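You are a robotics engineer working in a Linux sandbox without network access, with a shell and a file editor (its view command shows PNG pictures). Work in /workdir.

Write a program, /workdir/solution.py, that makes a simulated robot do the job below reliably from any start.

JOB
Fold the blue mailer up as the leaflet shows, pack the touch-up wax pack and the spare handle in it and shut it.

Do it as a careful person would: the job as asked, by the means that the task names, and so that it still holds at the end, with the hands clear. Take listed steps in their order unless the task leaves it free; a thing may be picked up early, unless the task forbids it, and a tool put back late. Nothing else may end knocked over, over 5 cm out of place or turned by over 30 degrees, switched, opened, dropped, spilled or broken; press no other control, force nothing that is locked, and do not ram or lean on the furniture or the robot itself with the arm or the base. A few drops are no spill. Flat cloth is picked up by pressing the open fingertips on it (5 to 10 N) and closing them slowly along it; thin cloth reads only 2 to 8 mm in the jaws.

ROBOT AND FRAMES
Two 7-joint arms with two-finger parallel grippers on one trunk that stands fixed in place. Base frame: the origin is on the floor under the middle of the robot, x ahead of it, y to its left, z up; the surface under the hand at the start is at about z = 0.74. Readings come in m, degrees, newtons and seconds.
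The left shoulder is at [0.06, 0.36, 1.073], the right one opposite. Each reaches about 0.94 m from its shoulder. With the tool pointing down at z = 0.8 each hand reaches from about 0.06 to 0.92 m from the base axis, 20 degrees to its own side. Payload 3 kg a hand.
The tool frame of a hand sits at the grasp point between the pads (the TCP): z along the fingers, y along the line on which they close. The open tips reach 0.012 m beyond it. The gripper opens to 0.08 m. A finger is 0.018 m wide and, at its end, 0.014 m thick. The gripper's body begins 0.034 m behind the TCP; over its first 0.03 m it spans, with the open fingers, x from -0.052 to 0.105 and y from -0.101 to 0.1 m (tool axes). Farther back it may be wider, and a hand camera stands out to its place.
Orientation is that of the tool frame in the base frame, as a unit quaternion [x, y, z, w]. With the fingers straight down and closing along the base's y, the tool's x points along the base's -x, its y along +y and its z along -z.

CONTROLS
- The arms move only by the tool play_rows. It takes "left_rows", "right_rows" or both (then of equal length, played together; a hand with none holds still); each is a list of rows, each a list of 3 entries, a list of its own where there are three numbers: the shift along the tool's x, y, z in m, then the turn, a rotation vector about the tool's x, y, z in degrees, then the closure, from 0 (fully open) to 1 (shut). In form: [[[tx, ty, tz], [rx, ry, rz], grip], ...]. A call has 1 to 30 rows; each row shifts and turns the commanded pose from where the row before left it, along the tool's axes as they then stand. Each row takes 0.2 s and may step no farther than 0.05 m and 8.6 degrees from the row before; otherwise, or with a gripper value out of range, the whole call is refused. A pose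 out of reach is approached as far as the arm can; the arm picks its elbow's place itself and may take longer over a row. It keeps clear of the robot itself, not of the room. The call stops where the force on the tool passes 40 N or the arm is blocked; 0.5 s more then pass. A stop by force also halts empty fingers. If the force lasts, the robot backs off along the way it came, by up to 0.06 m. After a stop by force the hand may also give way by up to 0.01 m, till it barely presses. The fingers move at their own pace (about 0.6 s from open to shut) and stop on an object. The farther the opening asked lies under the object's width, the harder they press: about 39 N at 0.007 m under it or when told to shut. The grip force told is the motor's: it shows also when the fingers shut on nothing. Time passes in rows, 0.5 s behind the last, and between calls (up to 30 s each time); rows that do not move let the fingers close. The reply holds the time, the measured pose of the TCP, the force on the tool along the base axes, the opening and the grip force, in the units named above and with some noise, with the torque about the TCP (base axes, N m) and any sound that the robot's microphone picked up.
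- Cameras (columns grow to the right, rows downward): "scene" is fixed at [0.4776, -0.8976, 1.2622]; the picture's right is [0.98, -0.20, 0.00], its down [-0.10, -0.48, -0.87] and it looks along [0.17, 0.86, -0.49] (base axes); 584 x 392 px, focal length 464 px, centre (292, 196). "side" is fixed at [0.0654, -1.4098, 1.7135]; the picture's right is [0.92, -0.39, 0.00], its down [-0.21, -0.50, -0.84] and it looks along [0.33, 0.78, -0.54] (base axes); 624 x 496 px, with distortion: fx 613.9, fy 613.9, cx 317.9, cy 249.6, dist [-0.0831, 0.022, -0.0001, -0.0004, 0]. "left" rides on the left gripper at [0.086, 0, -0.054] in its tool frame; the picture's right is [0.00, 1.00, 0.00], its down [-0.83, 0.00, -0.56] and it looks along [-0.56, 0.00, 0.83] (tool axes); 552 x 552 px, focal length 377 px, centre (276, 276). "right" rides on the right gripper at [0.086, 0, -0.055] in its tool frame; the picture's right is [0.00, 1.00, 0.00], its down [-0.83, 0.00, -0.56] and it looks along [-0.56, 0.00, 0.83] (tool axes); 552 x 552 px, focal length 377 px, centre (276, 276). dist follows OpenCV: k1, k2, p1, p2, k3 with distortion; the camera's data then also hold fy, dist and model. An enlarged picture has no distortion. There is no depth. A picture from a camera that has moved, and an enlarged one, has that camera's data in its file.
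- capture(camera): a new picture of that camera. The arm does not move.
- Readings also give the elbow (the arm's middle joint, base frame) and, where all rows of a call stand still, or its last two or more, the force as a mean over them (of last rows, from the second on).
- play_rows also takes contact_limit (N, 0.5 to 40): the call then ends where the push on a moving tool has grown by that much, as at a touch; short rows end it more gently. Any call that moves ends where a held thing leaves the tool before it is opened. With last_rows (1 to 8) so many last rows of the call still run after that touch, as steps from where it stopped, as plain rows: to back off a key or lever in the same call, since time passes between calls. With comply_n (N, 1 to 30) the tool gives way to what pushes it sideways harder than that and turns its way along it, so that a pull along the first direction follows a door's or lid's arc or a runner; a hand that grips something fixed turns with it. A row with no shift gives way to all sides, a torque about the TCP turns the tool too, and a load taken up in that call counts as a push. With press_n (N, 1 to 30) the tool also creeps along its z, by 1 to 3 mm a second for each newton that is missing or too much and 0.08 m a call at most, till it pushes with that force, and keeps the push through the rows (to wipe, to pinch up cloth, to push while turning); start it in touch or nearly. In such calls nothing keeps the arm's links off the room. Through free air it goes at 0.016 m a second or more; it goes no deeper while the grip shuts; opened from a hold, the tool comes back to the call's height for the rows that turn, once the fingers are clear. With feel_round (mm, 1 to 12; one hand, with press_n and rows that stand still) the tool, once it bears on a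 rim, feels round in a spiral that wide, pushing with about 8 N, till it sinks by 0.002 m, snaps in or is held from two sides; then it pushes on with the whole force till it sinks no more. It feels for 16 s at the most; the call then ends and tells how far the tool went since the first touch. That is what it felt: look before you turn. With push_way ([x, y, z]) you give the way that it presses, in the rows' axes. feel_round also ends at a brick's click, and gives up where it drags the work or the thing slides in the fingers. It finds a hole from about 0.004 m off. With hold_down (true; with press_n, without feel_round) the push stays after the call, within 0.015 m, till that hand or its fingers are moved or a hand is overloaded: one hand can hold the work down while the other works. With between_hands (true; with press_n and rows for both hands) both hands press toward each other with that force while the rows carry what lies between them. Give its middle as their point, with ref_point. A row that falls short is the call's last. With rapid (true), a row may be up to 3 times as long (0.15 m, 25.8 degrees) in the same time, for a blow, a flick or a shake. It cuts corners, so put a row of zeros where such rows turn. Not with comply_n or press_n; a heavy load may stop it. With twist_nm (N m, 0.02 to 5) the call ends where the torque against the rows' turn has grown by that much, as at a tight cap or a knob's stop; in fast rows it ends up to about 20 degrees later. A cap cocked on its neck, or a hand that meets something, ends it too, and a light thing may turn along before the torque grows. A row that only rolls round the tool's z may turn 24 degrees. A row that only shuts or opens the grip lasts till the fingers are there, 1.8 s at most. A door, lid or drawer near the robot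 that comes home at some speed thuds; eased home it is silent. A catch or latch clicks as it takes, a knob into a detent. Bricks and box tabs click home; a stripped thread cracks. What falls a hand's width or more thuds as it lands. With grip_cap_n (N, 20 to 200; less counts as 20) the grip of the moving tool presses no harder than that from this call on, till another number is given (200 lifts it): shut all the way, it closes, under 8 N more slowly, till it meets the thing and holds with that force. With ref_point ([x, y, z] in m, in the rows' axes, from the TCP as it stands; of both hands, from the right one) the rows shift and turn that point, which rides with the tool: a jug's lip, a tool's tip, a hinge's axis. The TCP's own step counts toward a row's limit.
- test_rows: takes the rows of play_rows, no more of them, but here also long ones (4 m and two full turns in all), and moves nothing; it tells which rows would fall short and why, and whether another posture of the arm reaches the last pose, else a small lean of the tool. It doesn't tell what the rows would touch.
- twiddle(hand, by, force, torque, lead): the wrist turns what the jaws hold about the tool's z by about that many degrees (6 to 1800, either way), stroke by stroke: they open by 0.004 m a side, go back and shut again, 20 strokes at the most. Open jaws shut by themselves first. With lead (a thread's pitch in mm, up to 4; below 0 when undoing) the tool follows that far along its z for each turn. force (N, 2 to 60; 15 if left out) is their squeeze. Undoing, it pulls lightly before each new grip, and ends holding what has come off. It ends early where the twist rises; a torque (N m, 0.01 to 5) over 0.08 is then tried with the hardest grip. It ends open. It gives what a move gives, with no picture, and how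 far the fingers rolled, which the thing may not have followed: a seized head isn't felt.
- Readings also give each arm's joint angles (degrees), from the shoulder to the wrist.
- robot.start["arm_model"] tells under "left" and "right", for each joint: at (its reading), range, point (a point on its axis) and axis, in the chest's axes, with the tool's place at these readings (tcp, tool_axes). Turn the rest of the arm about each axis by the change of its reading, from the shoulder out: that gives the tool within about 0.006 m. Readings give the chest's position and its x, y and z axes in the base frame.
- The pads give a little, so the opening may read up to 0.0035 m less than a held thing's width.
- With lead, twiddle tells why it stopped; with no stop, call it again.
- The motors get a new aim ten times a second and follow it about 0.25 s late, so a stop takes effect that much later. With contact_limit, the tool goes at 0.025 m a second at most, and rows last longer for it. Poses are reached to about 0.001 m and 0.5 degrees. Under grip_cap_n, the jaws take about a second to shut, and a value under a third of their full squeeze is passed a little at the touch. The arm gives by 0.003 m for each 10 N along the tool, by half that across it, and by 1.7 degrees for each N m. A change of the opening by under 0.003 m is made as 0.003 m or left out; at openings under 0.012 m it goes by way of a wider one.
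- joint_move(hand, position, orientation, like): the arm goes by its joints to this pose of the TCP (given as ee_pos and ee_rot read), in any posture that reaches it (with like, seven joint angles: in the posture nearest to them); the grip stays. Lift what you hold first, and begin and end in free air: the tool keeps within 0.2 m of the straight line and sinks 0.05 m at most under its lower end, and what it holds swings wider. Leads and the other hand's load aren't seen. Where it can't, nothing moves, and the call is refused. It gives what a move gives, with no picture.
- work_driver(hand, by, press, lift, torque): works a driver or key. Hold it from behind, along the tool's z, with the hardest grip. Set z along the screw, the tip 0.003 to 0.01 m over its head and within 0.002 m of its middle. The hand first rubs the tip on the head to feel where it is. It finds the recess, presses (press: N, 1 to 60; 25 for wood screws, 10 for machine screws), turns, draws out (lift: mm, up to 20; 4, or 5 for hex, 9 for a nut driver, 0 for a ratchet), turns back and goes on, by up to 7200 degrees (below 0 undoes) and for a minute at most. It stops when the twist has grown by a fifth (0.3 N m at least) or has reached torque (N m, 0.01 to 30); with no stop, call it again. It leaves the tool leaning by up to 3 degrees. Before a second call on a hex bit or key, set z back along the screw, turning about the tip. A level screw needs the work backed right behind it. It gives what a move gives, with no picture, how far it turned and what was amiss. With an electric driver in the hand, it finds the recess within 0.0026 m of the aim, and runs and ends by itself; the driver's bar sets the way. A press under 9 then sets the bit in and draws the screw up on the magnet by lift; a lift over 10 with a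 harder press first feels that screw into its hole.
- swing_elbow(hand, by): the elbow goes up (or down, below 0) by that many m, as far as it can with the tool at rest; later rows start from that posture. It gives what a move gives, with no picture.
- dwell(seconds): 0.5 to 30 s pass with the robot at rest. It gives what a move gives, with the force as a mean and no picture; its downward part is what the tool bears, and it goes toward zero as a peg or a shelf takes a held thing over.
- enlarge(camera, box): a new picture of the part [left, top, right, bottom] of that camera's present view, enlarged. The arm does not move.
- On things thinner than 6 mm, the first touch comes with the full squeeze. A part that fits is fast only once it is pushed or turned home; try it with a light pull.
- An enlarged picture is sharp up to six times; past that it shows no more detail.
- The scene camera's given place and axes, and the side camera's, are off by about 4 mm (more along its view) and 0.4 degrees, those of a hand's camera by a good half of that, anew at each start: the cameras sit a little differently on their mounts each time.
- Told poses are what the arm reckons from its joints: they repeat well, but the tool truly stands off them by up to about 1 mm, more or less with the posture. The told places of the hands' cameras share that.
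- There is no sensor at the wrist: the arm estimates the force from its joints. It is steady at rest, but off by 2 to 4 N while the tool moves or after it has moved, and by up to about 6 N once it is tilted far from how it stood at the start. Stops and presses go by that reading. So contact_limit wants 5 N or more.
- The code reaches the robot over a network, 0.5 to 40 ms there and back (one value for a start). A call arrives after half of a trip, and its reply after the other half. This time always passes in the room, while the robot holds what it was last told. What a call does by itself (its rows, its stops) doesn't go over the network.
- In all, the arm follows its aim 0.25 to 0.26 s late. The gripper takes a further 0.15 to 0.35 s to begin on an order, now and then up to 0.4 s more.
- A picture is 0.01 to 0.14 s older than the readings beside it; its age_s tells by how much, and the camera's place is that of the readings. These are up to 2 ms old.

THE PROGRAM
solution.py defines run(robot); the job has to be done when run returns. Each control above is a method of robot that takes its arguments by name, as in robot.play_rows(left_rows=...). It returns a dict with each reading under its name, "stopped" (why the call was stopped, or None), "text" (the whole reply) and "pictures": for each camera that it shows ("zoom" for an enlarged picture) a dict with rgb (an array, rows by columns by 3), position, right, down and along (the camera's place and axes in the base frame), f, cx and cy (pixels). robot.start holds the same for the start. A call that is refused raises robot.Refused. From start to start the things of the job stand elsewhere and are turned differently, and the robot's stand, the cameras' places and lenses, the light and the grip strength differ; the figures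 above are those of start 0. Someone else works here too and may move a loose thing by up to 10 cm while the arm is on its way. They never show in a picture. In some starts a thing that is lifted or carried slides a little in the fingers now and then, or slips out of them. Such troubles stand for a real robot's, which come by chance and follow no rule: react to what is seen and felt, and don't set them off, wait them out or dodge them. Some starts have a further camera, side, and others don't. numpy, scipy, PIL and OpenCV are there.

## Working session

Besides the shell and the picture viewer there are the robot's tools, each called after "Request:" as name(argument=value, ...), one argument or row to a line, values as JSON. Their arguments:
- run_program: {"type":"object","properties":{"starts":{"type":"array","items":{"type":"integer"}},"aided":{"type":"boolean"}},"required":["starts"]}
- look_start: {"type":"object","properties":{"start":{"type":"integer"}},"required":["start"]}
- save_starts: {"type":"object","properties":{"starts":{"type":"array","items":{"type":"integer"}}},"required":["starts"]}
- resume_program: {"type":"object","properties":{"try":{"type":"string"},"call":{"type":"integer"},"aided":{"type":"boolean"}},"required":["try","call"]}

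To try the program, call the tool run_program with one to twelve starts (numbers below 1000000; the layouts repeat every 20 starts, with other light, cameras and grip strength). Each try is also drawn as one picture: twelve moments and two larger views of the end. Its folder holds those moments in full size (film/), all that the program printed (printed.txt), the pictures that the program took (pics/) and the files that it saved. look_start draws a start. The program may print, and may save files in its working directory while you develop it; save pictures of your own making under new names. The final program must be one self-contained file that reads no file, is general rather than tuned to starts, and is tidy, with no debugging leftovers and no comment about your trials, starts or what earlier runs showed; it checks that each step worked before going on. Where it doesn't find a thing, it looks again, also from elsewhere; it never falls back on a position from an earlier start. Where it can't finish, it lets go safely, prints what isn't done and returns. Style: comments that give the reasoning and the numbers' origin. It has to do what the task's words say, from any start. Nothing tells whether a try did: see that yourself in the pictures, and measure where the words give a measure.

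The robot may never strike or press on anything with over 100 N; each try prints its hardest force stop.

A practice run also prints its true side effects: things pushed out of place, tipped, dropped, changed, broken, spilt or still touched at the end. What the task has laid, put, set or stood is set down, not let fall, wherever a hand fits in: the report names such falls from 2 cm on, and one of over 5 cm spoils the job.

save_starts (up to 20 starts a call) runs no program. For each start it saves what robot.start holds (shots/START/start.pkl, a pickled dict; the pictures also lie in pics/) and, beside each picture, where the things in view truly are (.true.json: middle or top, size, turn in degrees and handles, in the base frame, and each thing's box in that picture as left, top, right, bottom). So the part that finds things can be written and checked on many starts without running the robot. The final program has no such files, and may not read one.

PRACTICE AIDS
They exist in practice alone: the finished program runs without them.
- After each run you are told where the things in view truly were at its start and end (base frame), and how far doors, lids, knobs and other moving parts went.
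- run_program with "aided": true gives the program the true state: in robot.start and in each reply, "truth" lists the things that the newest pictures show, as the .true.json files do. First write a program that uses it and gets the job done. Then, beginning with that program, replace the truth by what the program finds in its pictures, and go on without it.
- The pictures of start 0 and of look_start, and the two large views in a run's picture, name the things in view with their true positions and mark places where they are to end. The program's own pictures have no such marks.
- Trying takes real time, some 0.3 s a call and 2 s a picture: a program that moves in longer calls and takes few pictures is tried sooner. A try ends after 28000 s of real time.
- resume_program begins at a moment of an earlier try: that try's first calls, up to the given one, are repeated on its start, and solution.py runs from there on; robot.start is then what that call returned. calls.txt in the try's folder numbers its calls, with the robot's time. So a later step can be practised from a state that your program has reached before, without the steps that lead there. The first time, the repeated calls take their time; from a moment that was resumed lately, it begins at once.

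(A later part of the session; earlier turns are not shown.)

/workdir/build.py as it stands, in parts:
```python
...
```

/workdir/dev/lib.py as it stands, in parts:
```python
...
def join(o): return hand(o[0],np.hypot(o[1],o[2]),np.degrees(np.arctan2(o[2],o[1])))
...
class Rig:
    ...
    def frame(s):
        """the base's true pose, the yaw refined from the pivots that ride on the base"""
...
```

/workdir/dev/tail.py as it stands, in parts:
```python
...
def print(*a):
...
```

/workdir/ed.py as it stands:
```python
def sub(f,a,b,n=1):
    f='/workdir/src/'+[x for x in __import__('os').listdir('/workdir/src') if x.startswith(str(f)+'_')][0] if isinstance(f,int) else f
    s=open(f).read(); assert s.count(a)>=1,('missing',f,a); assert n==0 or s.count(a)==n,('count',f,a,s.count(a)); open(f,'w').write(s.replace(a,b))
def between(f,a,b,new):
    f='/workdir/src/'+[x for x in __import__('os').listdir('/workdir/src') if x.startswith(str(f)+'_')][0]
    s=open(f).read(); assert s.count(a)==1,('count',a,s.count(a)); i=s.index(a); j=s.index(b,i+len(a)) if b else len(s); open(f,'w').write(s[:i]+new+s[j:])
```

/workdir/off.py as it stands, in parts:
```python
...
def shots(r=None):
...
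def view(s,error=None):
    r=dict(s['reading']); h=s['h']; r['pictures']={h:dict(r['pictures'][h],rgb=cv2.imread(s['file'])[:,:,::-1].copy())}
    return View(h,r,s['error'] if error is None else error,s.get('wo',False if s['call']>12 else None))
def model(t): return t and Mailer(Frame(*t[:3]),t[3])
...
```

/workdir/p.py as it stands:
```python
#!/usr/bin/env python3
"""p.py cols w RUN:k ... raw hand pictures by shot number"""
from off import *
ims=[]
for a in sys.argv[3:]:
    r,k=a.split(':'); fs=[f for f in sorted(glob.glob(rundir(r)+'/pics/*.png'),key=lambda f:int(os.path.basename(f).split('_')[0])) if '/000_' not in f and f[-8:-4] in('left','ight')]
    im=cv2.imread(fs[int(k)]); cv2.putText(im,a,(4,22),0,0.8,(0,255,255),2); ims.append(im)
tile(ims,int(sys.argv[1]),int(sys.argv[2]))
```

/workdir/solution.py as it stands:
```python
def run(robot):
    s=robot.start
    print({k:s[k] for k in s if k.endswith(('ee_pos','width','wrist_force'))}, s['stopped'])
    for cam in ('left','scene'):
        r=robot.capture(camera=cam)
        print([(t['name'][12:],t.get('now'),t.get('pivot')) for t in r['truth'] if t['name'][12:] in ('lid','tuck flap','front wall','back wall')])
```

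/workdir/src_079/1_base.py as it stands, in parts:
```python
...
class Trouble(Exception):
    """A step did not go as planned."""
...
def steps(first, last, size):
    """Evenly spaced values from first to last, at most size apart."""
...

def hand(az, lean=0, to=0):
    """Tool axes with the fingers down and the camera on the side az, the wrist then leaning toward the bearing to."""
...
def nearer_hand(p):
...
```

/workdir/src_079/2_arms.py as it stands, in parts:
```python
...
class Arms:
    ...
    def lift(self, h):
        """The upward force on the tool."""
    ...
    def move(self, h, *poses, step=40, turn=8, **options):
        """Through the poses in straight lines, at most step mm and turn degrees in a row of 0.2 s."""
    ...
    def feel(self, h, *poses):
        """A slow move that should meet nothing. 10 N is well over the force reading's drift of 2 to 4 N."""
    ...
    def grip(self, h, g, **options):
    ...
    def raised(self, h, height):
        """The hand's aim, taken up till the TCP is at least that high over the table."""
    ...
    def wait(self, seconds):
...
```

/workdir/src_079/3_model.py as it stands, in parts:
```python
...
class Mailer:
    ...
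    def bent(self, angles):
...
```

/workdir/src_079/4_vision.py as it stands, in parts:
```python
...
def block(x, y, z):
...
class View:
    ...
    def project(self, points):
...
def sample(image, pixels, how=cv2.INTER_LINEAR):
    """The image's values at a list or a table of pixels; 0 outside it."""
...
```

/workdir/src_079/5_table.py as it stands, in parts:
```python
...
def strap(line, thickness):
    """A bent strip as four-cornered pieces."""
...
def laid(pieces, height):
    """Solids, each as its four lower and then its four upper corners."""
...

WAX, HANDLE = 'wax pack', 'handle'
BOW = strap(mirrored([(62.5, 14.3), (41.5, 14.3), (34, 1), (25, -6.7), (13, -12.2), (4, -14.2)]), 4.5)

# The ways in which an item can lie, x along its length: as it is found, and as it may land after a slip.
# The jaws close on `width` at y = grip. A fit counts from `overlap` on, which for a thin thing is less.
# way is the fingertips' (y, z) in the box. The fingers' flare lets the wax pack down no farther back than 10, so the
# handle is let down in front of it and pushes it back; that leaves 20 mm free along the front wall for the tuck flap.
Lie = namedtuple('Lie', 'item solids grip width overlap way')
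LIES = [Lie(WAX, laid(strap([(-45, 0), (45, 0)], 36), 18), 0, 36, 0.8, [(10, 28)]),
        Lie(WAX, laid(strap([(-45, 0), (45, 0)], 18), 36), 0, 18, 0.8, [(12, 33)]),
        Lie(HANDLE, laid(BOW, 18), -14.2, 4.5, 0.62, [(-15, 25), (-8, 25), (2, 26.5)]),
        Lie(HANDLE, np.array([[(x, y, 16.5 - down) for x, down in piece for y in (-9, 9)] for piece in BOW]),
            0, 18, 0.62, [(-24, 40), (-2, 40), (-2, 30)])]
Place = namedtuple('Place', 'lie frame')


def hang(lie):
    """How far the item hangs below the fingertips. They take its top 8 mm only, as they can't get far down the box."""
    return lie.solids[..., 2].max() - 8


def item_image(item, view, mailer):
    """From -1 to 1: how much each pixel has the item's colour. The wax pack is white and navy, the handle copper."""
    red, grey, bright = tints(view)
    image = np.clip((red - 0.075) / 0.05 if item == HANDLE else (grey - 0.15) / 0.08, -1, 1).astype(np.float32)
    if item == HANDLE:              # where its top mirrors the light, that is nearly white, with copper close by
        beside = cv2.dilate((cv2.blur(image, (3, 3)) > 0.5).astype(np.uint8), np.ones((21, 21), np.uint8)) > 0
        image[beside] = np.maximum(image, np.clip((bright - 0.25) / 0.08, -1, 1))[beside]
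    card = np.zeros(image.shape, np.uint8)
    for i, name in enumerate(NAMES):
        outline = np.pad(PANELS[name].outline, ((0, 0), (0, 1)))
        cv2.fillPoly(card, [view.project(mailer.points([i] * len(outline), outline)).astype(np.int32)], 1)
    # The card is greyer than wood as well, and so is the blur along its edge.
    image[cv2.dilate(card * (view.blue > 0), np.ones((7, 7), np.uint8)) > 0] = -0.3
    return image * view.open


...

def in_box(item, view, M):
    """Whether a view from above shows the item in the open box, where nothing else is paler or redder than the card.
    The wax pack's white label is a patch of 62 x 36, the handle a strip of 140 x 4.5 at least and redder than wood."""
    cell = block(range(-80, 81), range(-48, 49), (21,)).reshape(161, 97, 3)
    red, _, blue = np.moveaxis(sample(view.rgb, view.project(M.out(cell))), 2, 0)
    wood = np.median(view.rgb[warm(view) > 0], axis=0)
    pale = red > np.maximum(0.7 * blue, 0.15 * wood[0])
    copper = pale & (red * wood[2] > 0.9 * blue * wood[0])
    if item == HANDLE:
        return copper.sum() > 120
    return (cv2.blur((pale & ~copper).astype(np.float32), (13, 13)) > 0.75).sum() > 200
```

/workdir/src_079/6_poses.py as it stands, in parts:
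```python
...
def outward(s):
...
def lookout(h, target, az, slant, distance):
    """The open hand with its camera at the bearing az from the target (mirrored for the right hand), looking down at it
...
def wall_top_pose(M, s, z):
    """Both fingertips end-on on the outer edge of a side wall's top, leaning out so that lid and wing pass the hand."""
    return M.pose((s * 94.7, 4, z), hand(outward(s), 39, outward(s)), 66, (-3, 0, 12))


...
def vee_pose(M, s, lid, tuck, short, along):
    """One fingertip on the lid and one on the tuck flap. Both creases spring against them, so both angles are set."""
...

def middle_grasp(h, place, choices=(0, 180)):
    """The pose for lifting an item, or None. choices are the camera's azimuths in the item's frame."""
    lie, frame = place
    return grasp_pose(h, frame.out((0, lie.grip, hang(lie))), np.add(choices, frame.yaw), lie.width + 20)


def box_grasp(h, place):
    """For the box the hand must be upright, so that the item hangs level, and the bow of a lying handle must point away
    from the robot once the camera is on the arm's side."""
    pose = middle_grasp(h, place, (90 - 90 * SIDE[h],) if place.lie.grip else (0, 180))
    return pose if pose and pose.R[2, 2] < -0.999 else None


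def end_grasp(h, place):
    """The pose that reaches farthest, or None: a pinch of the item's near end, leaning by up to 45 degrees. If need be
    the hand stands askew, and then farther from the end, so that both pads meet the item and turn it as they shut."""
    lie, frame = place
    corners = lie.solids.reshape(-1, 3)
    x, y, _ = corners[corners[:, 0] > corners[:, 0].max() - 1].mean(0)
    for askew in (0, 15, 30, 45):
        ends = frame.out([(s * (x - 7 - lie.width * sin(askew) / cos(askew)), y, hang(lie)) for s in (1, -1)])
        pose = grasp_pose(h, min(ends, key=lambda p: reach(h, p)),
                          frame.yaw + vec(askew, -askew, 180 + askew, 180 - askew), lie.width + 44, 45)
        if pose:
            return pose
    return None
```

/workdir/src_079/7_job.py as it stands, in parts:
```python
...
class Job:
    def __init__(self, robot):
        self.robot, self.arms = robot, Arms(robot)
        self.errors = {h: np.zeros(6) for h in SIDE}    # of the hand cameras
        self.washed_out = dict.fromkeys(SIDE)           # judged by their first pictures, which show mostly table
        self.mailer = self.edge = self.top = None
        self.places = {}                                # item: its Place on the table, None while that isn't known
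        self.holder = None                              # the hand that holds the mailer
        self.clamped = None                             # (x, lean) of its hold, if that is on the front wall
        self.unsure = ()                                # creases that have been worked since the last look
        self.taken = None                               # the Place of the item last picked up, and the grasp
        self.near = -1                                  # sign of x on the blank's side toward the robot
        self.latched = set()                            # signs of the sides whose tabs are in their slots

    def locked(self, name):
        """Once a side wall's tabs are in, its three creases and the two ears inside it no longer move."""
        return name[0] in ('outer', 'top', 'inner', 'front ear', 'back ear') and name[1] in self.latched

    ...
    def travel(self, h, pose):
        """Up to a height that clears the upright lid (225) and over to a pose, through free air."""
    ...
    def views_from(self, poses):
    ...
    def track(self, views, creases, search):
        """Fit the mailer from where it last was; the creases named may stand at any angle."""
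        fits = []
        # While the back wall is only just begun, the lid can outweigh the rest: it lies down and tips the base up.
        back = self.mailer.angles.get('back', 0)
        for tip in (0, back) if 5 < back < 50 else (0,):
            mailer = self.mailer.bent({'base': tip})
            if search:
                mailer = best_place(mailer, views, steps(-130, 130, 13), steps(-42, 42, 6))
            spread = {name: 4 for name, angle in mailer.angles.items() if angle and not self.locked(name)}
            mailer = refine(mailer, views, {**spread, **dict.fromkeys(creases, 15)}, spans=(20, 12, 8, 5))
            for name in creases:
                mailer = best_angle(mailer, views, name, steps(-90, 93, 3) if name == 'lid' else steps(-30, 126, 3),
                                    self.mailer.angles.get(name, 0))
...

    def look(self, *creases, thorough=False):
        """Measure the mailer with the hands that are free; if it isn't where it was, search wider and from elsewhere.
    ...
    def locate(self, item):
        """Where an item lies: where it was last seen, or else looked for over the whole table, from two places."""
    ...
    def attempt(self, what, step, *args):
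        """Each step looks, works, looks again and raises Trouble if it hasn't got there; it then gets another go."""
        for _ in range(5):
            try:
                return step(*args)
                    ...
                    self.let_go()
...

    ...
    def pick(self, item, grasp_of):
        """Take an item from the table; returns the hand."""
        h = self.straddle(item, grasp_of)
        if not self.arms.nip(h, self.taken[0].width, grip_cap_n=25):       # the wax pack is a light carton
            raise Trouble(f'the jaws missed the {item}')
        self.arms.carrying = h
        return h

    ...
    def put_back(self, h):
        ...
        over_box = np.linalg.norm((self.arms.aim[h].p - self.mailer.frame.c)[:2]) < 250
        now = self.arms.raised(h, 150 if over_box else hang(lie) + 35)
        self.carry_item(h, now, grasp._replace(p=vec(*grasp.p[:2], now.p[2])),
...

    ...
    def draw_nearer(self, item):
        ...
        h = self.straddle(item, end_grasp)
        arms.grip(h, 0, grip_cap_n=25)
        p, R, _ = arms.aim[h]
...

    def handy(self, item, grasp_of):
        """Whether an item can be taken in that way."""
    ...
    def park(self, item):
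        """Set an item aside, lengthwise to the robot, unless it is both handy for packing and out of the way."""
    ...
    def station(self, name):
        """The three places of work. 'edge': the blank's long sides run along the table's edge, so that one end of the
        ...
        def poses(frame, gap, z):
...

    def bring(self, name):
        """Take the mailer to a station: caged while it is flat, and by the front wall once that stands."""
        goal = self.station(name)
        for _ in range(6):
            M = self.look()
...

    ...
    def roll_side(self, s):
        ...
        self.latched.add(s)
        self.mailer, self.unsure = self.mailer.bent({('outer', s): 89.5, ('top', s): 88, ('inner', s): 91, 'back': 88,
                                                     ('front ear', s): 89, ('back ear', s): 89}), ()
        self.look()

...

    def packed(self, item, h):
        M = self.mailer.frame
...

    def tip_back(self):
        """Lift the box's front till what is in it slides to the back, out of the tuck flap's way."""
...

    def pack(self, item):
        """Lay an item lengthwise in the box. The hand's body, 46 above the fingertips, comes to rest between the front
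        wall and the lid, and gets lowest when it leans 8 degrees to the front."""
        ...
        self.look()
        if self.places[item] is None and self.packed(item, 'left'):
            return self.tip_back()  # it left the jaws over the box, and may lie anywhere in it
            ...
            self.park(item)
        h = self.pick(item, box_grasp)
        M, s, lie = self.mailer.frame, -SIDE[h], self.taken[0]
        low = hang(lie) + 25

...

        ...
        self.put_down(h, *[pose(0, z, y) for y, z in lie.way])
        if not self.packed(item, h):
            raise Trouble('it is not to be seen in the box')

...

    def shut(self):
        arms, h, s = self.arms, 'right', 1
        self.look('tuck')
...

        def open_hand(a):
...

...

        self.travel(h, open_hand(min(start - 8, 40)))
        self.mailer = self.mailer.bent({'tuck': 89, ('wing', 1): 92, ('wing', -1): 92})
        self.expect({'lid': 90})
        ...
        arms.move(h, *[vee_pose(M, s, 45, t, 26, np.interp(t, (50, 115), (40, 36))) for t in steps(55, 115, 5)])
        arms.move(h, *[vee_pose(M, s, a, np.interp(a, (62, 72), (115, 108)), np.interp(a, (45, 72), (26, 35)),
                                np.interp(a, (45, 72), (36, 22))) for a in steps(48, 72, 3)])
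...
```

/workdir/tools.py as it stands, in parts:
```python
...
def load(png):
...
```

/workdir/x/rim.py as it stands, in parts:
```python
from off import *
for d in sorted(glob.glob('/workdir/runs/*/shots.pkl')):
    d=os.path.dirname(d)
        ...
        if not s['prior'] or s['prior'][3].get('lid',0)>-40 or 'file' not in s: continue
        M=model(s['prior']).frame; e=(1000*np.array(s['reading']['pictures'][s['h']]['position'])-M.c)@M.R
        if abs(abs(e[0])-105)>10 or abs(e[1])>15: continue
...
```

```bash
cd /workdir && ./r x/rim.py 2>&1 | tail -40; ./L 79_209 45 | cut -c1-170
```

```text
061_start24  | r 0.66/0.67 0.66/0.66 navy [40.  53.1 73.1] | l 0.69/0.70 0.70/0.71
061_start25  | r 0.62/0.62 0.62/0.63 navy [31.3 41.2 62.4] | l 0.60/0.61 0.60/0.62
061_start26  | r 0.63/0.63 0.59/0.59 navy [39.2 54.1 77.7] | l 0.71/0.71 0.72/0.73
061_start27  | r 0.63/0.64 0.63/0.61 navy [32.6 41.1 56.9] | l 0.64/0.64 0.64/0.65
061_start29  | r 0.71/0.72 0.72/0.74 navy [48.9 62.6 81.5] | l 0.64/0.64 0.67/0.67
064_start21  | r 0.65/0.66 0.61/0.59 navy [40.2 52.4 69. ] | l 0.65/0.65 0.67/0.68
064_start30  | r 0.62/0.62 0.62/0.61 navy [29.2 38.8 55.3] | l 0.64/0.65 0.64/0.65 | l 0.65/0.65 0.65/0.66 | l 0.64/0.65 0.64/0.65
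064_start32  | r 0.66/0.66 0.65/0.63 navy [29.9 38.8 55.9] | l 0.63/0.64 0.64/0.65
064_start33  | r 0.66/0.66 0.67/0.68 navy [31.3 40.2 55.7] | l 0.63/0.63 0.63/0.64
064_start36  | r 0.64/0.65 0.65/0.66 navy [30.1 38.9 56. ] | l 0.65/0.65 0.66/0.66
064_start37  | r 0.66/0.67 0.67/0.68 navy [40.9 49.4 70.3] | l 0.64/0.65 0.65/0.65
064_start38  | r 0.65/0.65 0.63/0.64 navy [39.4 51.6 73.9] | l 0.68/0.68 0.68/0.69
065_start30  | l 0.65/0.65 0.64/0.66 | l 0.65/0.66 0.65/0.66
067_start40  | r 0.63/0.63 0.63/0.61 navy [30.8 39.6 58.4] | l 0.61/0.60 0.62/0.63
067_start42  | r 0.58/0.60 0.58/0.58 navy [20.9 25.9 42.2] | l 0.64/0.64 0.64/0.65
067_start43  | r 0.69/0.69 0.68/0.68 navy [34.6 40.7 56.8] | l 0.63/0.63 0.64/0.65
067_start44  | r 0.61/0.62 0.61/0.62 navy [31.1 41.1 60.9] | l 0.62/0.63 0.63/0.65
067_start45  | r 0.64/0.64 0.64/0.64 navy [40.4 52.2 76.3] | l 0.64/0.64 0.64/0.66
067_start46  | r 0.64/0.65 0.64/0.64 navy [41.3 58.  82. ] | l 0.64/0.65 0.65/0.66
067_start47  | r 0.68/0.69 0.67/0.67 navy [43.1 51.9 71.1] | l 0.63/0.63 0.64/0.65
069_start48  | l 0.64/0.64 0.64/0.64 | r 0.64/0.65 0.64/0.64 navy [48.1 64.2 95.5] | l 0.63/0.64 0.64/0.65
069_start49  | r 0.67/0.68 0.67/0.64 navy [48.1 61.6 80. ] | l 0.66/0.67 0.67/0.68
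069_start50  | r 0.66/0.67 0.66/0.67 navy [34.5 44.5 65.5] | l 0.64/0.65 0.64/0.65
069_start51  | r 0.63/0.63 0.64/0.65 navy [37.  49.9 69. ] | l 0.66/0.66 0.67/0.68
069_start52  | r 0.64/0.65 0.63/0.65 navy [26.7 34.9 52.7] | l 0.64/0.65 0.65/0.66
069_start53  | r 0.68/0.68 0.67/0.66 navy [32.4 39.2 54.8] | l 0.65/0.67 0.67/0.68
069_start55  | r 0.63/0.63 0.64/0.65 navy [34.1 43.7 66.2] | l 0.60/0.60 0.61/0.62
069_start56  | r 0.64/0.64 0.63/0.63 navy [36.8 47.8 64.1] | l 0.66/0.66 0.67/0.67
069_start57  | r 0.62/0.63 0.63/0.63 navy [37.6 48.9 71.5] | l 0.64/0.65 0.65/0.66
069_start58  | l 0.61/0.62 0.61/0.62 | r 0.61/0.61 0.61/0.61 navy [32.1 42.8 62.5] | l 0.61/0.61 0.61/0.62
069_start59  | r 0.63/0.64 0.62/0.63 navy [26.6 35.  53. ] | l 0.64/0.64 0.64/0.65
079_start117  | r 0.66/0.67 0.68/0.70 navy [ 55.5  69.7 104.6] | l 0.61/0.62 0.62/0.63
079_start209  | r 0.65/0.66 0.66/0.67 navy [41.  52.9 69.3] | l 0.62/0.61 0.63/0.63
/workdir/runs/079_start209
  STOP #310 stopped in row 11 (right hand): the held thing left the tool; the commanded pose is now th [ 2.5  1.3 -1.3] [-0.5  1.2 -2. ]
  #324 heard: click, click
  v52 0.88 0s (636.6 1.5 -89.6) err[-2.3 -0.4 0.4] F89 L1 B88 be+89 be-81 fe-86 fe+89 o+90 t+88 i+91
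== 13 raising the left side wall  #333 t=580 peak=28
  v53,54 0.87 1s (636.0 0.2 -89.7) err[-1.1 -1.0 0.3] F89 L2 B87 be+89 be-81 fe-87 fe+89 o+90 t+88 i+91
  v55 0.93 0s (635.4 -0.9 -89.7) err[-0.1 -1.6 0.3] F89 L2 B87 be+89 be-80 fe-86 fe+89 o+90 t+88 i+91
  v56 0.93 0s (634.2 -1.9 -89.9) err[1.2 -1.8 -0.4] F89 L2 B88 be+89 be-79 fe-85 fe+89 o+90 t+88 i+91
  v57 0.91 0s (634.0 -1.7 -89.6) err[0.7 -1.8 0.2] F89 L2 B87 be+89 be-80 fe-85 fe+89 o+90 t+88 i+91 o-35
== 14 rolling the left side wall in  #369 t=636 peak=13
  v58 0.91 0s (634.1 -1.8 -89.6) err[0.8 -1.7 0.2] F89 L2 B87 be+89 be-80 fe-85 fe+89 o+90 t+88 i+91 o-35
  STOP #376 stopped in row 11 (left hand): the held thing left the tool; the commanded pose is now the [ 1.3 -1.6 -0.1] [-2.3  1.7 -0.6]
  #390 heard: click, click
  v59 0.90 0s (634.3 -1.9 -89.5) err[1.2 -1.6 0.3] F89 L3 B88 be+89 be-89 fe-89 fe+89 o+90 t+88 i+91 o-90 t-88 i-91
== 15 folding the left wing  #398 t=686 peak=30
  v60 0.90 0s (634.3 -1.9 -89.5) err[1.2 -1.6 0.2] F89 L3 B88 be+89 be-89 fe-89 fe+89 o+90 t+88 i+91 o-90 t-88 i-91
  v61 0.89 0s (634.0 -2.4 -89.5) err[1.7 -1.9 0.2] F89 L-1 B89 be+89 be-89 fe-89 fe+89 o+90 t+88 i+91 o-90 t-88 i-91 w-89
== 16 folding the right wing  #412 t=719 peak=5
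  v62,63 0.82 0s (635.1 -0.5 -89.3) err[-0.1 -0.3 0.4] F90 L-2 B90 be+89 be-89 fe-89 fe+89 o+90 t+88 i+91 o-90 t-88 i-91 w-90
  v64 0.86 0s (636.6 1.8 -89.9) err[-2.4 1.5 -0.2] F89 L-1 B90 be+89 be-89 fe-89 fe+89 o+90 t+88 i+91 o-90 t-88 i-91 w-89
  v65 0.84 0s (636.3 3.3 -88.9) err[-3.3 0.4 0.3] F89 L-2 B91 be+89 be-89 fe-89 fe+89 o+90 t+88 i+91 o-90 t-88 i-91 w-89
  v66 0.88 0s (636.4 2.8 -88.5) err[-3.0 0.2 0.5] F89 L-1 B90 be+89 be-89 fe-89 fe+89 o+90 t+88 i+91 o-90 t-88 i-91 w-89 w+92
== 17 folding the tuck flap  #444 t=776 peak=4
  v67 0.88 0s (636.3 2.8 -88.6) err[-3.0 0.2 0.5] F88 L-1 B90 be+89 be-89 fe-89 fe+89 o+90 t+88 i+91 o-90 t-88 i-91 w-88 w+92
  v68,69 0.82 1s (636.1 0.8 -88.9) err[-1.2 0.1 -0.1] F90 L-59 B89 be+89 be-89 fe-89 fe+89 o+90 t+88 i+91 o-90 t-88 i-91 w-90 w+92 T59
== 18 packing the wax pack  #465 t=814 peak=3
  v70,71 0.83 0s (636.0 0.7 -88.9) err[-1.0 0.0 -0.1] F90 L-59 B89 be+89 be-89 fe-89 fe+89 o+90 t+88 i+91 o-90 t-88 i-91 w-90 w+92 T59
  v72 wax pack 0 (681.2 -496.4 159.7) 0.99 ([0.681, -0.496, 0.749], -21.0)
  v72 wax pack 1 (673.5 -492.8 171.7) 0.79 ([0.681, -0.496, 0.749], -21.0)
  v73 0.89 0s (635.1 -1.4 -89.0) err[1.2 -0.9 -0.1] F90 L-59 B88 be+89 be-89 fe-89 fe+89 o+90 t+88 i+91 o-90 t-88 i-91 w-88 w+93 T60
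== 19 packing the handle  #493 t=853 peak=3
  v75,76 0.83 0s (636.1 0.3 -88.8) err[-0.7 0.1 -0.0] F89 L-59 B89 be+89 be-89 fe-89 fe+89 o+90 t+88 i+91 o-90 t-88 i-91 w-90 w+92 T60
  v77 handle 2 (691.4 409.1 0.1) 0.88 ([0.69, 0.411, 0.749], -1.0)
  v77 handle 3 (655.6 415.1 160.1) 0.42 ([0.69, 0.411, 0.749], -1.0)
  v78 0.90 0s (637.9 2.4 -89.3) err[-2.6 2.0 -0.5] F89 L-61 B91 be+89 be-89 fe-89 fe+89 o+90 t+88 i+91 o-90 t-88 i-91 w-90 w+91 T59
  STOP #516 stopped in row 13 (left hand): the force on the tool changed by as much as was asked; the  [1.2 0.4 1.3] [-1.5 -0.5 -1.7]
== 20 shutting the lid  #522 t=894 peak=3
  v80,81 0.80 0s (636.5 0.4 -88.8) err[-0.7 0.2 0.3] F89 L-59 B89 be+89 be-89 fe-89 fe+89 o+90 t+88 i+91 o-90 t-88 i-91 w-90 w+92 T59
  v82 0.82 0s (638.8 2.3 -89.2) err[-2.3 2.7 -0.0] F89 L-61 B91 be+89 be-89 fe-89 fe+89 o+90 t+88 i+91 o-90 t-88 i-91 w-90 w+91 T59
  v83 0.81 0s (638.9 2.4 -89.3) err[-2.4 1.9 -0.4] F89 L-61 B91 be+89 be-89 fe-89 fe+89 o+90 t+88 i+91 o-90 t-88 i-91 w-91 w+91 T59
  v84 0.67 0s (638.2 2.0 -89.6) err[-2.5 1.4 -0.5] F89 L19 B90 be+89 be-89 fe-89 fe+89 o+90 t+88 i+91 o-90 t-88 i-91 w-91 w+92 T60
  STOP #580 stopped in row 6 (right hand): the held thing left the tool; the commanded pose is now the [2.4 2.3 1.3] [-2.7 -0.1  1. ]
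  v85,86 0.76 1s (641.9 0.5 -88.6) err[-1.8 0.3 0.5] F89 L91 B91 be+89 be-89 fe-89 fe+89 o+90 t+88 i+91 o-90 t-88 i-91 w-92 w+92 T87
  v87,88 0.73 1s (640.2 -0.8 -88.7) err[-0.6 -1.5 0.4] F91 L91 B90 be+89 be-89 fe-89 fe+89 o+90 t+88 i+91 o-90 t-88 i-91 w-92 w+92 T87
PRINT The mailer is folded, packed and shut.
END #618 t=988 peak=18 cpu=20
```

```bash
cd /workdir && ./p.py 2 552 79_209:72 79_209:74 79_209:79 79_117:74 && ls runs/078_start205/pics | tail -30
```

```text
772_right.json
772_right.png
776_right.json
776_right.png
782_right.json
782_right.png
794_right.json
794_right.png
814_left.json
814_left.png
816_right.json
816_right.png
822_right.json
822_right.png
829_right.json
829_right.png
847_left.json
847_left.png
849_right.json
849_right.png
853_right.json
853_right.png
860_left.json
860_left.png
862_right.json
862_right.png
865_right.json
865_right.png
872_right.json
872_right.png
```

View /workdir/view/a.png

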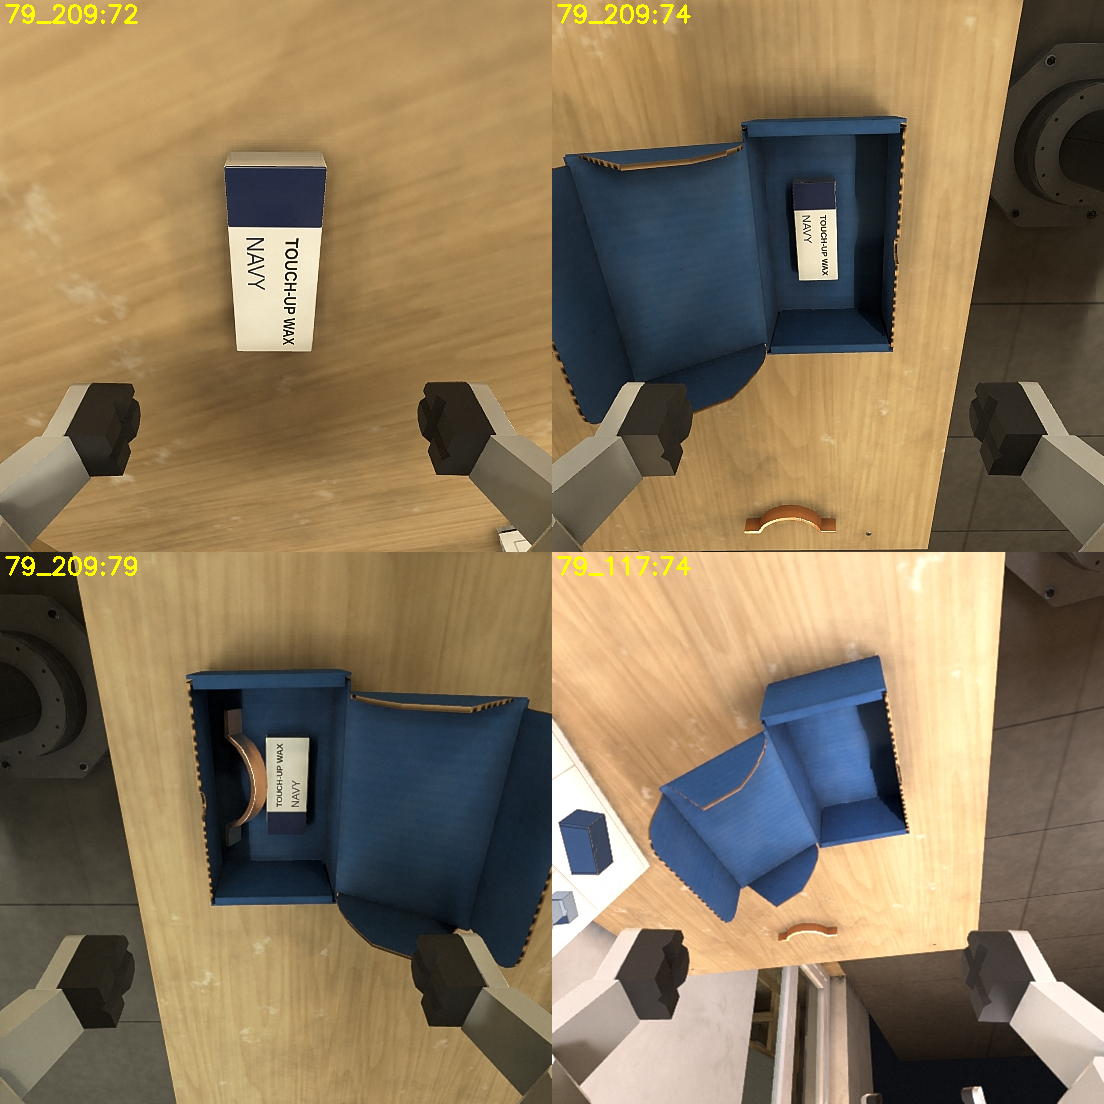

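```bash
cd /workdir && cat > x/ed8.py <<'EOF'
from ed import *
# ---- lies
between(5,"# The ways in which an item can lie","def item_image",'''# The ways in which an item can lie, x along its length: as it is found, and as it may land after a slip.
# The jaws close on `width` at y = grip, where it is `top` high. A fit counts from `overlap` on, less for a thin thing.
# way is the fingertips' (y, z) in the box. The fingers' flare lets the wax pack down no farther back than 10, so the
# handle is let down in front of it and pushes it back; that leaves 20 mm free along the front wall for the tuck flap.
Lie = namedtuple('Lie', 'item solids grip width top overlap way')
LIES = [Lie(WAX, laid(strap([(-45, 0), (45, 0)], 36), 18), 0, 36, 18, 0.8, [(10, 28)]),
        Lie(WAX, laid(strap([(-45, 0), (45, 0)], 18), 36), 0, 18, 36, 0.8, [(12, 33)]),
        Lie(HANDLE, laid(BOW, 18), -14.2, 4.5, 18, 0.62, [(-15, 25), (-8, 25), (2, 26.5)]),
        Lie(HANDLE, stood(BOW, -1), 0, 18, 33, 0.62, [(-24, 40), (-2, 40), (-2, 30)]),
        Lie(HANDLE, stood(BOW, 1), 0, 18, 4.5, 0.62, [(-20, 25), (-2, 25)])]
Place = namedtuple('Place', 'lie frame')

# How much of an item's height the jaws take. In the box they can't get far down, so there it is only the top.
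DEEP, SHALLOW = 16, 8


def hang(lie, bite):
    """How far the item hangs below the fingertips, which keep 2 off the table."""
    return max(lie.top - bite, 2)


''')
sub(5,'''WAX, HANDLE = 'wax pack', 'handle'
''','''def stood(pieces, up):
    """The same for the handle's strap, 18 wide, on its feet (up = -1) or on its back."""
    return np.array([[(x, y, 16.5 + up * z) for x, z in piece[::-up] for y in (-9, 9)] for piece in pieces])


WAX, HANDLE = 'wax pack', 'handle'
SQUEEZE = {WAX: 25, HANDLE: 200}                                    # the wax pack is a light carton, the handle metal
''')
between(5,"def in_box(item, view, M):","# -----",'''def in_box(item, view, M):
    """Whether a view from above shows the item in the open box, where nothing else is paler or redder than the card.
    The wax pack's white label is a patch of 62 x 36, the handle a strip of 140 x 4.5 at least and redder than wood."""
    cell = block(range(-80, 81), range(-48, 49), (21,)).reshape(161, 97, 3)
    red, _, blue = np.moveaxis(sample(view.rgb, view.project(M.out(cell))), 2, 0)
    pale = red > np.maximum(0.7 * blue, 0.15 * view.wood[0])
    copper = pale & (red > 0.9 * blue * max(view.wood[0] / view.wood[2], 1.6))
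    if item == HANDLE:
        return copper.sum() > 120
    return (cv2.blur((pale & ~copper).astype(np.float32), (13, 13)) > 0.75).sum() > 200


def across_wall(view, M):
    """Where a view from above shows a thing lying across a side wall's top, as (sign of x, y), or None.
    Along the bare top the ratio of red to green is even to 3 %; on any part of the items it is 15 % higher or more."""
    for s in (1, -1):
        strip = block(s * steps(86, 92, 1), range(-46, 47), (64,)).reshape(7, 93, 3)
        red, green, _ = np.moveaxis(sample(view.rgb, view.project(M.out(strip))), 2, 0)
        ratio = np.percentile(red / (green + 1), 30, axis=0)
        covered = np.flatnonzero(ratio > 1.13 * np.percentile(ratio, 30))
        if len(covered) > 2:
            return s, covered.mean() - 46
    return None


''')
# ---- poses
sub(6,"66, (-3, 0, 12))","66, (1.5, 0, 12))")
sub(6,'''def middle_grasp(h, place, choices=(0, 180)):''','''def middle_grasp(h, place, choices=(0, 180), bite=DEEP):''')
sub(6,"frame.out((0, lie.grip, hang(lie)))","frame.out((0, lie.grip, hang(lie, bite)))")
sub(6,"if place.lie.grip else (0, 180))","if place.lie.grip else (0, 180), SHALLOW)")
sub(6,'''    x, y, _ = corners[corners[:, 0] > corners[:, 0].max() - 1].mean(0)
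''','''    end = corners[corners[:, 0] > corners[:, 0].max() - 1]
    (x, y, _), z = end.mean(0), end[:, 2].max() - SHALLOW
''')
sub(6,"y, hang(lie)) for s in (1, -1)])","y, z) for s in (1, -1)])")
# ---- job
sub(7,'''        """Once a side wall's tabs are in, its three creases and the two ears inside it no longer move."""
''','''        """Once a side wall's tabs are in, its three creases and the two ears inside it no longer move;
        once both are, neither do the front and the back wall."""
        if name in ('front', 'back'):
            return len(self.latched) == 2
''')
sub(7,'''        fits = []
''','''        fits, creases = [], [name for name in creases if not self.locked(name)]
''')
sub(7,'''        self.mailer, self.unsure = self.mailer.bent({('outer', s): 89.5, ('top', s): 88, ('inner', s): 91, 'back': 88,
                                                     ('front ear', s): 89, ('back ear', s): 89}), ()
''','''        self.mailer = self.mailer.bent({('outer', s): 89.5, ('top', s): 88, ('inner', s): 91, ('front ear', s): 89,
                                        ('back ear', s): 89, 'front': 89, 'back': 89})
        self.unsure = ()
''')
sub(7,"grip_cap_n=25):       # the wax pack is a light carton","grip_cap_n=SQUEEZE[item]):")
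sub(7,"arms.grip(h, 0, grip_cap_n=25)","arms.grip(h, 0, grip_cap_n=SQUEEZE[item])")
sub(7,"now = self.arms.raised(h, 150 if over_box else hang(lie) + 35)","now = self.arms.raised(h, 150 if over_box else grasp.p[2] - TABLE + 25)")
sub(7,"low = hang(lie) + 25","low = hang(lie, SHALLOW) + 25")
sub(7,"for _ in range(5):\n            try:","for _ in range(7):\n            try:")
EOF
./r x/ed8.py && cat > x/rim2.py <<'EOF'
from off import *
for d in sorted(glob.glob('/workdir/runs/*/shots.pkl')):
    d=os.path.dirname(d)
    if int(os.path.basename(d)[:3])<int(sys.argv[1]): continue
    S=shots(os.path.basename(d).replace('start',''))
    o=''
    for s in S:
        if not s['prior'] or s['prior'][3].get('lid',0)>-40 or 'file' not in s: continue
        M=model(s['prior']).frame; e=(1000*np.array(s['reading']['pictures'][s['h']]['position'])-M.c)@M.R
        if abs(abs(e[0])-105)>10 or abs(e[1])>15: continue
        v=view(s)
        cell = block(range(-80, 81), range(-48, 49), (21,)).reshape(161, 97, 3)
        red, _, blue = np.moveaxis(sample(v.rgb, v.project(M.out(cell))), 2, 0)
        pale = red > np.maximum(0.7 * blue, 0.15 * v.wood[0])
        copper = pale & (red > 0.9 * blue * max(v.wood[0] / v.wood[2], 1.6))
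        o+=' | %s w%.2f cu%d wx%d %s'%(s['h'][0],v.wood[0]/v.wood[2],copper.sum(),(cv2.blur((pale & ~copper).astype(np.float32), (13, 13)) > 0.75).sum(),across_wall(v,M) or '')
    if o: print(os.path.basename(d)[:12],o)
EOF
./r x/rim2.py 61
```

```text
Traceback (most recent call last):
  File "/workdir/x/ed8.py", line 34, in <module>
    between(5,"def in_box(item, view, M):","# -----",'''def in_box(item, view, M):
    ~~~~~~~^^^^^^^^^^^^^^^^^^^^^^^^^^^^^^^^^^^^^^^^^^^^^^^^^^^^^^^^^^^^^^^^^^^^^^^
  File "/workdir/ed.py", line 6, in between
    s=open(f).read(); assert s.count(a)==1,('count',a,s.count(a)); i=s.index(a); j=s.index(b,i+len(a)) if b else len(s); open(f,'w').write(s[:i]+new+s[j:])
                                                                                   ~~~~~~~^^^^^^^^^^^^
ValueError: substring not found
python3.13: can't open file '/workdir/x/rim2.py': [Errno 2] No such file or directory
```

```bash
cd /workdir && cp src_079/* src/ && sed -i 's|between(5,"def in_box(item, view, M):","# -----",|between(5,"def in_box(item, view, M):",None,|' x/ed8.py && ./r x/ed8.py && cat > x/rim2.py <<'EOF'
from off import *
for d in sorted(glob.glob('/workdir/runs/*/shots.pkl')):
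    d=os.path.dirname(d)
    if int(os.path.basename(d)[:3])<int(sys.argv[1]): continue
    S=shots(os.path.basename(d).replace('start',''))
    o=''
    for s in S:
        if not s['prior'] or s['prior'][3].get('lid',0)>-40 or 'file' not in s: continue
        M=model(s['prior']).frame; e=(1000*np.array(s['reading']['pictures'][s['h']]['position'])-M.c)@M.R
        if abs(abs(e[0])-105)>10 or abs(e[1])>15: continue
        v=view(s)
        cell = block(range(-80, 81), range(-48, 49), (21,)).reshape(161, 97, 3)
        red, _, blue = np.moveaxis(sample(v.rgb, v.project(M.out(cell))), 2, 0)
        pale = red > np.maximum(0.7 * blue, 0.15 * v.wood[0])
        copper = pale & (red > 0.9 * blue * max(v.wood[0] / v.wood[2], 1.6))
        o+=' | %s w%.2f cu%d wx%d %s'%(s['h'][0],v.wood[0]/v.wood[2],copper.sum(),(cv2.blur((pale & ~copper).astype(np.float32), (13, 13)) > 0.75).sum(),across_wall(v,M) or '')
    if o: print(os.path.basename(d)[:12],o)
EOF
./r x/rim2.py 61; diff -r src src_079 | grep -c '^[<>]'; grep -n "view.wood\|def warm" src/5_table.py | head
```

```text
061_start24  | r w1.84 cu0 wx2072  | l w1.92 cu724 wx2471 
061_start25  | r w1.63 cu0 wx2022  | l w1.53 cu674 wx1944 
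061_start26  | r w1.64 cu0 wx2079  | l w1.98 cu767 wx2498 
061_start27  | r w1.83 cu0 wx2047  | l w1.68 cu720 wx1981 
061_start29  | r w1.98 cu0 wx3006  | l w1.80 cu766 wx2261 
064_start21  | r w1.78 cu0 wx2135  | l w1.95 cu698 wx2242 
064_start30  | r w1.72 cu0 wx2006  | l w1.88 cu0 wx2192  | l w1.85 cu0 wx2170  | l w1.86 cu0 wx2158 
064_start32  | r w1.79 cu0 wx2034  | l w1.66 cu839 wx2044 
064_start33  | r w1.88 cu0 wx2090  | l w1.79 cu843 wx2087 
064_start36  | r w1.71 cu0 wx1996  | l w1.67 cu688 wx1989 
064_start37  | r w1.81 cu0 wx2207  | l w1.69 cu863 wx2033 
064_start38  | r w1.69 cu0 wx2146  | l w1.76 cu744 wx2127 
065_start30  | l w1.88 cu0 wx2167  | l w1.86 cu2129 wx2132 
067_start40  | r w1.75 cu0 wx2061  | l w1.67 cu889 wx2063 
067_start42  | r w1.56 cu0 wx1901  | l w1.64 cu708 wx2045 
067_start43  | r w1.95 cu0 wx2352  | l w1.69 cu711 wx1934 
067_start44  | r w1.66 cu0 wx1986  | l w1.61 cu1075 wx2194 
067_start45  | r w1.67 cu0 wx2093  | l w1.65 cu797 wx2048 
067_start46  | r w1.70 cu0 wx2033  | l w1.71 cu656 wx1999 
067_start47  | r w1.86 cu0 wx2161  | l w1.72 cu775 wx2099 
069_start48  | l w1.51 cu0 wx0  | r w1.51 cu0 wx1927  | l w1.50 cu901 wx2265 
069_start49  | r w1.88 cu0 wx2081  | l w1.87 cu716 wx2104 
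069_start50  | r w1.71 cu0 wx1993  | l w1.53 cu655 wx2086 
069_start51  | r w1.71 cu0 wx2091  | l w1.78 cu641 wx2142 
069_start52  | r w1.67 cu0 wx2003  | l w1.56 cu896 wx2083 
069_start53  | r w1.91 cu0 wx2123  | l w1.78 cu822 wx2063 
069_start55  | r w1.63 cu0 wx2063  | l w1.66 cu979 wx2037 
069_start56  | r w1.80 cu0 wx2100  | l w1.81 cu756 wx2116 
069_start57  | r w1.67 cu0 wx2105  | l w1.69 cu855 wx2085 
069_start58  | l w1.56 cu0 wx0  | r w1.66 cu0 wx2020  | l w1.54 cu879 wx2068 
069_start59  | r w1.64 cu0 wx2032  | l w1.63 cu901 wx2013 
079_start117  | r w1.57 cu0 wx2057  | l w1.47 cu564 wx1943 
079_start209  | r w1.89 cu0 wx1995  | l w1.70 cu1107 wx2168 
82
21:def warm(view):
24:    return ((red * view.wood[2] > 0.78 * blue * view.wood[0]) & (red > view.floor)).astype(np.float32)
212:    pale = red > np.maximum(0.7 * blue, 0.15 * view.wood[0])
213:    copper = pale & (red > 0.9 * blue * max(view.wood[0] / view.wood[2], 1.6))
```

```bash
cd /workdir && cat > x/ed9.py <<'EOF'
from ed import *
sub(5,"max(view.wood[0] / view.wood[2], 1.6))","max(view.wood[0] / view.wood[2], 1.45))  # 1.45: wood under the coolest cast")
sub(7,'''        self.near = -1     ''','''        self.used = 'left'                              # the hand that took it
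        self.near = -1     ''')
sub(7,'''        self.arms.carrying = h
''','''        self.arms.carrying = self.used = h
''')
sub(7,'''    def bring(self, name):
        """Take the mailer to a station: caged while it is flat, and by the front wall once that stands."""
        goal = self.station(name)
''','''    def bring(self, name, aside=0):
        """Take the mailer to a station, or that far left of it: caged while it is flat, then by the front wall."""
        goal = self.station(name)
        goal.c[1] += aside
''')
between(7,"    def packed(self, item, h):","    def tip_back",'''    def box_view(self, h):
        return self.views_from({h: lookout(h, self.mailer.frame.out((0, 0, 10)), 90, 18, 340)})[0]

''')
sub(7,'''    def pack(self, item):
''','''    def fish_out(self, s, y):
        """Pinch what lies across a side wall, just over the wall, and lay it on the table. Held lightly, it turns
        in the jaws once its lower end is down."""
        arms, h, M = self.arms, HAND_AT[s], self.look()

        def pose(x, z, g=None):
            return M.pose((s * x, y, z), hand(outward(s) + 180, 39, outward(s)), g)

        self.travel(h, pose(150, 140, 70))
        with suppress(Trouble):
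            arms.feel(h, pose(92, 69))
        arms.grip(h, 0, grip_cap_n=25)
        arms.move(h, pose(130, 160), pose(200, 150), step=12)
        with suppress(Trouble):
            arms.feel(h, pose(300, 9))
        arms.grip(h, 70, grip_cap_n=200)
        arms.move(h, arms.raised(h, 120), step=15)

    def recover(self, item):
        """Find an item that has gone astray and make room round it. Tells whether it is in the box already."""
        view, M = self.box_view(OTHER[self.used]), self.mailer.frame
        across = across_wall(view, M)
        if across:
            self.fish_out(*across)
        elif in_box(item, view, M):
            self.tip_back()
            return True
        self.look()
        with suppress(Trouble):
            self.locate(item)
        place = self.places[item]
        # Next to the box it may lean on the wall or be hidden by it, and the hand, 204 wide, can't get down to it.
        if place is None or place.frame.gap(M, 0) < 210:
            self.bring('square', -150 * SIDE[nearer_hand(place.frame.c) if place else self.used])
            self.places[item] = None
        return False

    def pack(self, item):
''')
between(7,"        if self.places[item] is None and self.packed(item, 'left'):","        h = self.pick(item, box_grasp)",'''        if self.places[item] is None and self.recover(item):
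            return
        if self.mailer.frame.gap(self.station('square')) > 80:
            self.park(item)
            self.bring('square')
        if not self.handy(item, box_grasp):
            self.park(item)
''')
sub(7,'''        if not self.packed(item, h):
''','''        view = self.box_view(h)
        if across_wall(view, M) or not in_box(item, view, M):
''')
sub(7,'''    def shut(self):
''','''    def check_hold(self):
        """Of the 17 N, more than half are left as long as the holder's fingertips are on the wall."""
        if self.arms.lift(self.holder) < 9:
            raise Trouble('the hand has slipped off the wall')

    def shut(self):
''')
sub(7,'''        self.travel(h, open_hand(min(start - 8, 40)))
''','''        self.check_hold()
        self.travel(h, open_hand(min(start - 8, 40)))
''')
sub(7,'''        arms.move(h, *[vee_pose(M, s, a, np.interp(a, (62, 72)''','''        self.check_hold()
        arms.move(h, *[vee_pose(M, s, a, np.interp(a, (62, 72)''')
EOF
./r x/ed9.py && cat > x/hold.py <<'EOF'
from off import *
for d in sorted(glob.glob('/workdir/runs/*/trace.pkl')):
    d=os.path.dirname(d)
    if int(os.path.basename(d)[:3])<int(sys.argv[1]): continue
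    st=pickle.load(open(d+'/states.pkl','rb')); T=pickle.load(open(d+'/trace.pkl','rb'))
    if 20 not in st: continue
    f=[r['left_wrist_force'][2] for n,name,t,r in T if n>st[20][0] and name=='play_rows' and 'left_ee_pos' in r and r['left_ee_pos'][2]<0.83]
    print(os.path.basename(d)[:12],' '.join('%.0f'%x for x in f[-24:]))
EOF
./r x/hold.py 64
```

```text
064_start21 2 7 10 12 17 16 16 16 14 14 14 14 14 14 13 13 12 2 2 2 2
064_start32 -0 2 6 8 10 13 15 16 14 15 15 14 14 14 13 13 13 13 12 0 1 -0 -0
064_start33 2 4 8 10 15 17 17 16 17 17 16 14 15 15 13 14 14 13 12 12 13 12
064_start36 -1 -0 4 6 8 12 15 17 17 18 17 18 17 16 17 17 14 15 14 14 14 14 14
064_start37 2 6 8 10 12 16 18 16 17 16 16 16 16 16 16 16 16 16 15 15 16 15
064_start38 1 4 7 11 14 18 17 18 17 17 17 16 14 14 14 13 -0 1 -0 -0
065_start30 -0 0 3 5 9 12 14 19 18 17 17 16 15 15 16 15 14 14 14 14 14 14
066_start35 0 -0 0 4 7 10 11 16 16 16 15 16 13 14 13 12 14 13 13 12 1 1 1 1
067_start40 -0 0 4 6 9 13 15 15 14 14 14 14 14 14 14 14 14 13 2 0 -0 -1
067_start42 2 4 8 10 12 16 14 16 15 15 14 14 14 15 14 14 14 13 13 13 13 13
067_start43 1 9 11 15 17 15 16 16 15 16 14 14 15 15 14 13 14 13 14
067_start44 2 3 5 8 12 14 16 16 15 15 16 16 16 16 16 16 16 16 2 3 3 3
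067_start45 1 3 6 10 13 17 17 15 16 15 15 14 14 16 15 15 14 15 15 16
067_start46 -0 7 8 11 15 12 13 13 13 13 13 12 13 13 13 13 13 13 12 12
067_start47 -1 2 4 7 10 14 16 16 15 16 15 15 16 16 15 18 17 17 16 16 16 16
069_start48 2 4 7 10 12 16 18 18 18 18 18 18 17 17 17 17 16 15 16 16 16 16
069_start49 13 12 13 12 11 12 11 11 -2 -2 -2 0 3 5 10 12 16 13 12 12 11 12 11 11
069_start50 1 1 4 6 11 13 16 20 20 19 18 18 17 15 15 16 15 14 13 14 14 14
069_start51 -0 2 4 8 11 15 14 14 15 14 14 13 13 13 12 12 12 12 11 11 12
069_start52 0 2 4 10 11 14 12 11 12 11 14 14 14 14 13 12 13 12 13 12 12
069_start53 2 3 6 9 11 14 16 15 15 14 14 14 14 14 14 13 13 13 13 12 13 13 13
069_start55 1 -0 2 4 7 11 15 19 17 18 19 18 15 16 17 16 18 17 18 18 17 17 17 17
069_start56 3 6 8 13 15 17 18 16 17 17 17 17 16 15 15 14 14 14 14
069_start57 0 6 8 10 15 12 11 11 12 12 11 12 11 11 10 10 9 10 9
069_start58 2 3 6 8 12 15 17 17 16 15 15 15 15 14 15 14 13 14 14 13 13 13 13
069_start59 4 10 12 14 17 19 18 18 18 17 17 17 18 16 16 16 16 16 16
079_start117 -1 3 6 8 12 14 18 16 16 16 16 16 16 15 15 15 14 15 15 15
079_start209 2 4 7 9 11 16 18 16 14 15 14 14 14 14 14 14 14 14 1 3 2 2
080_start209 1 2 6 8 12 15 17 15 16 16 16 15 15 15 14 16 16 15 14 14 14 12 13
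081_start209 1 1 3 6 10 13 15 18 16 17 16 16 16 17 17 17 18 17 16 15 16 16 16
```

```bash
cd /workdir && python3 - <<'EOF'
from ed import *
sub(7,'''"""Of the 17 N, more than half are left as long as the holder's fingertips are on the wall."""
        if self.arms.lift(self.holder) < 9:''','''"""The reading sags by up to half while the lid is worked; with the fingertips off the wall only drift is left."""
        if self.arms.lift(self.holder) < 6:''')
EOF
cat > x/mkdrop.sh <<'EOF'
#!/bin/bash
# mkdrop.sh RUN STEP X [YAW] : dev build that lets go of the item at box x = X
cat > /workdir/x/hk_drop.py <<PY
def _patch(job=job, X=$3, YAW=${4:-0}):
    old = job.carry_item
    def carry(h, *poses, **o):
        if len(poses) == 4:
            job.carry_item = old
            M = job.mailer.frame; s = -SIDE[h]
            q = M.pose((s * X, -8, 120), rz(YAW) @ hand(outward(s), 8, -90))
            old(h, poses[0], poses[1], q, **o)
            job.arms.grip(h, 60, grip_cap_n=200); job.arms.wait(1); job.arms.grip(h, 0)
            job.arms.carrying = None
            raise Trouble('TEST: let go')
        return old(h, *poses, **o)
    job.carry_item = carry
_patch()
PY
cd /workdir; ./build.py from=$1:$2 hook=$2:x/hk_drop.py ${5:-}
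EOF
chmod +x x/mkdrop.sh; x/mkdrop.sh 79_209 19 72
```

```text
resume 079_start209 call 493
```

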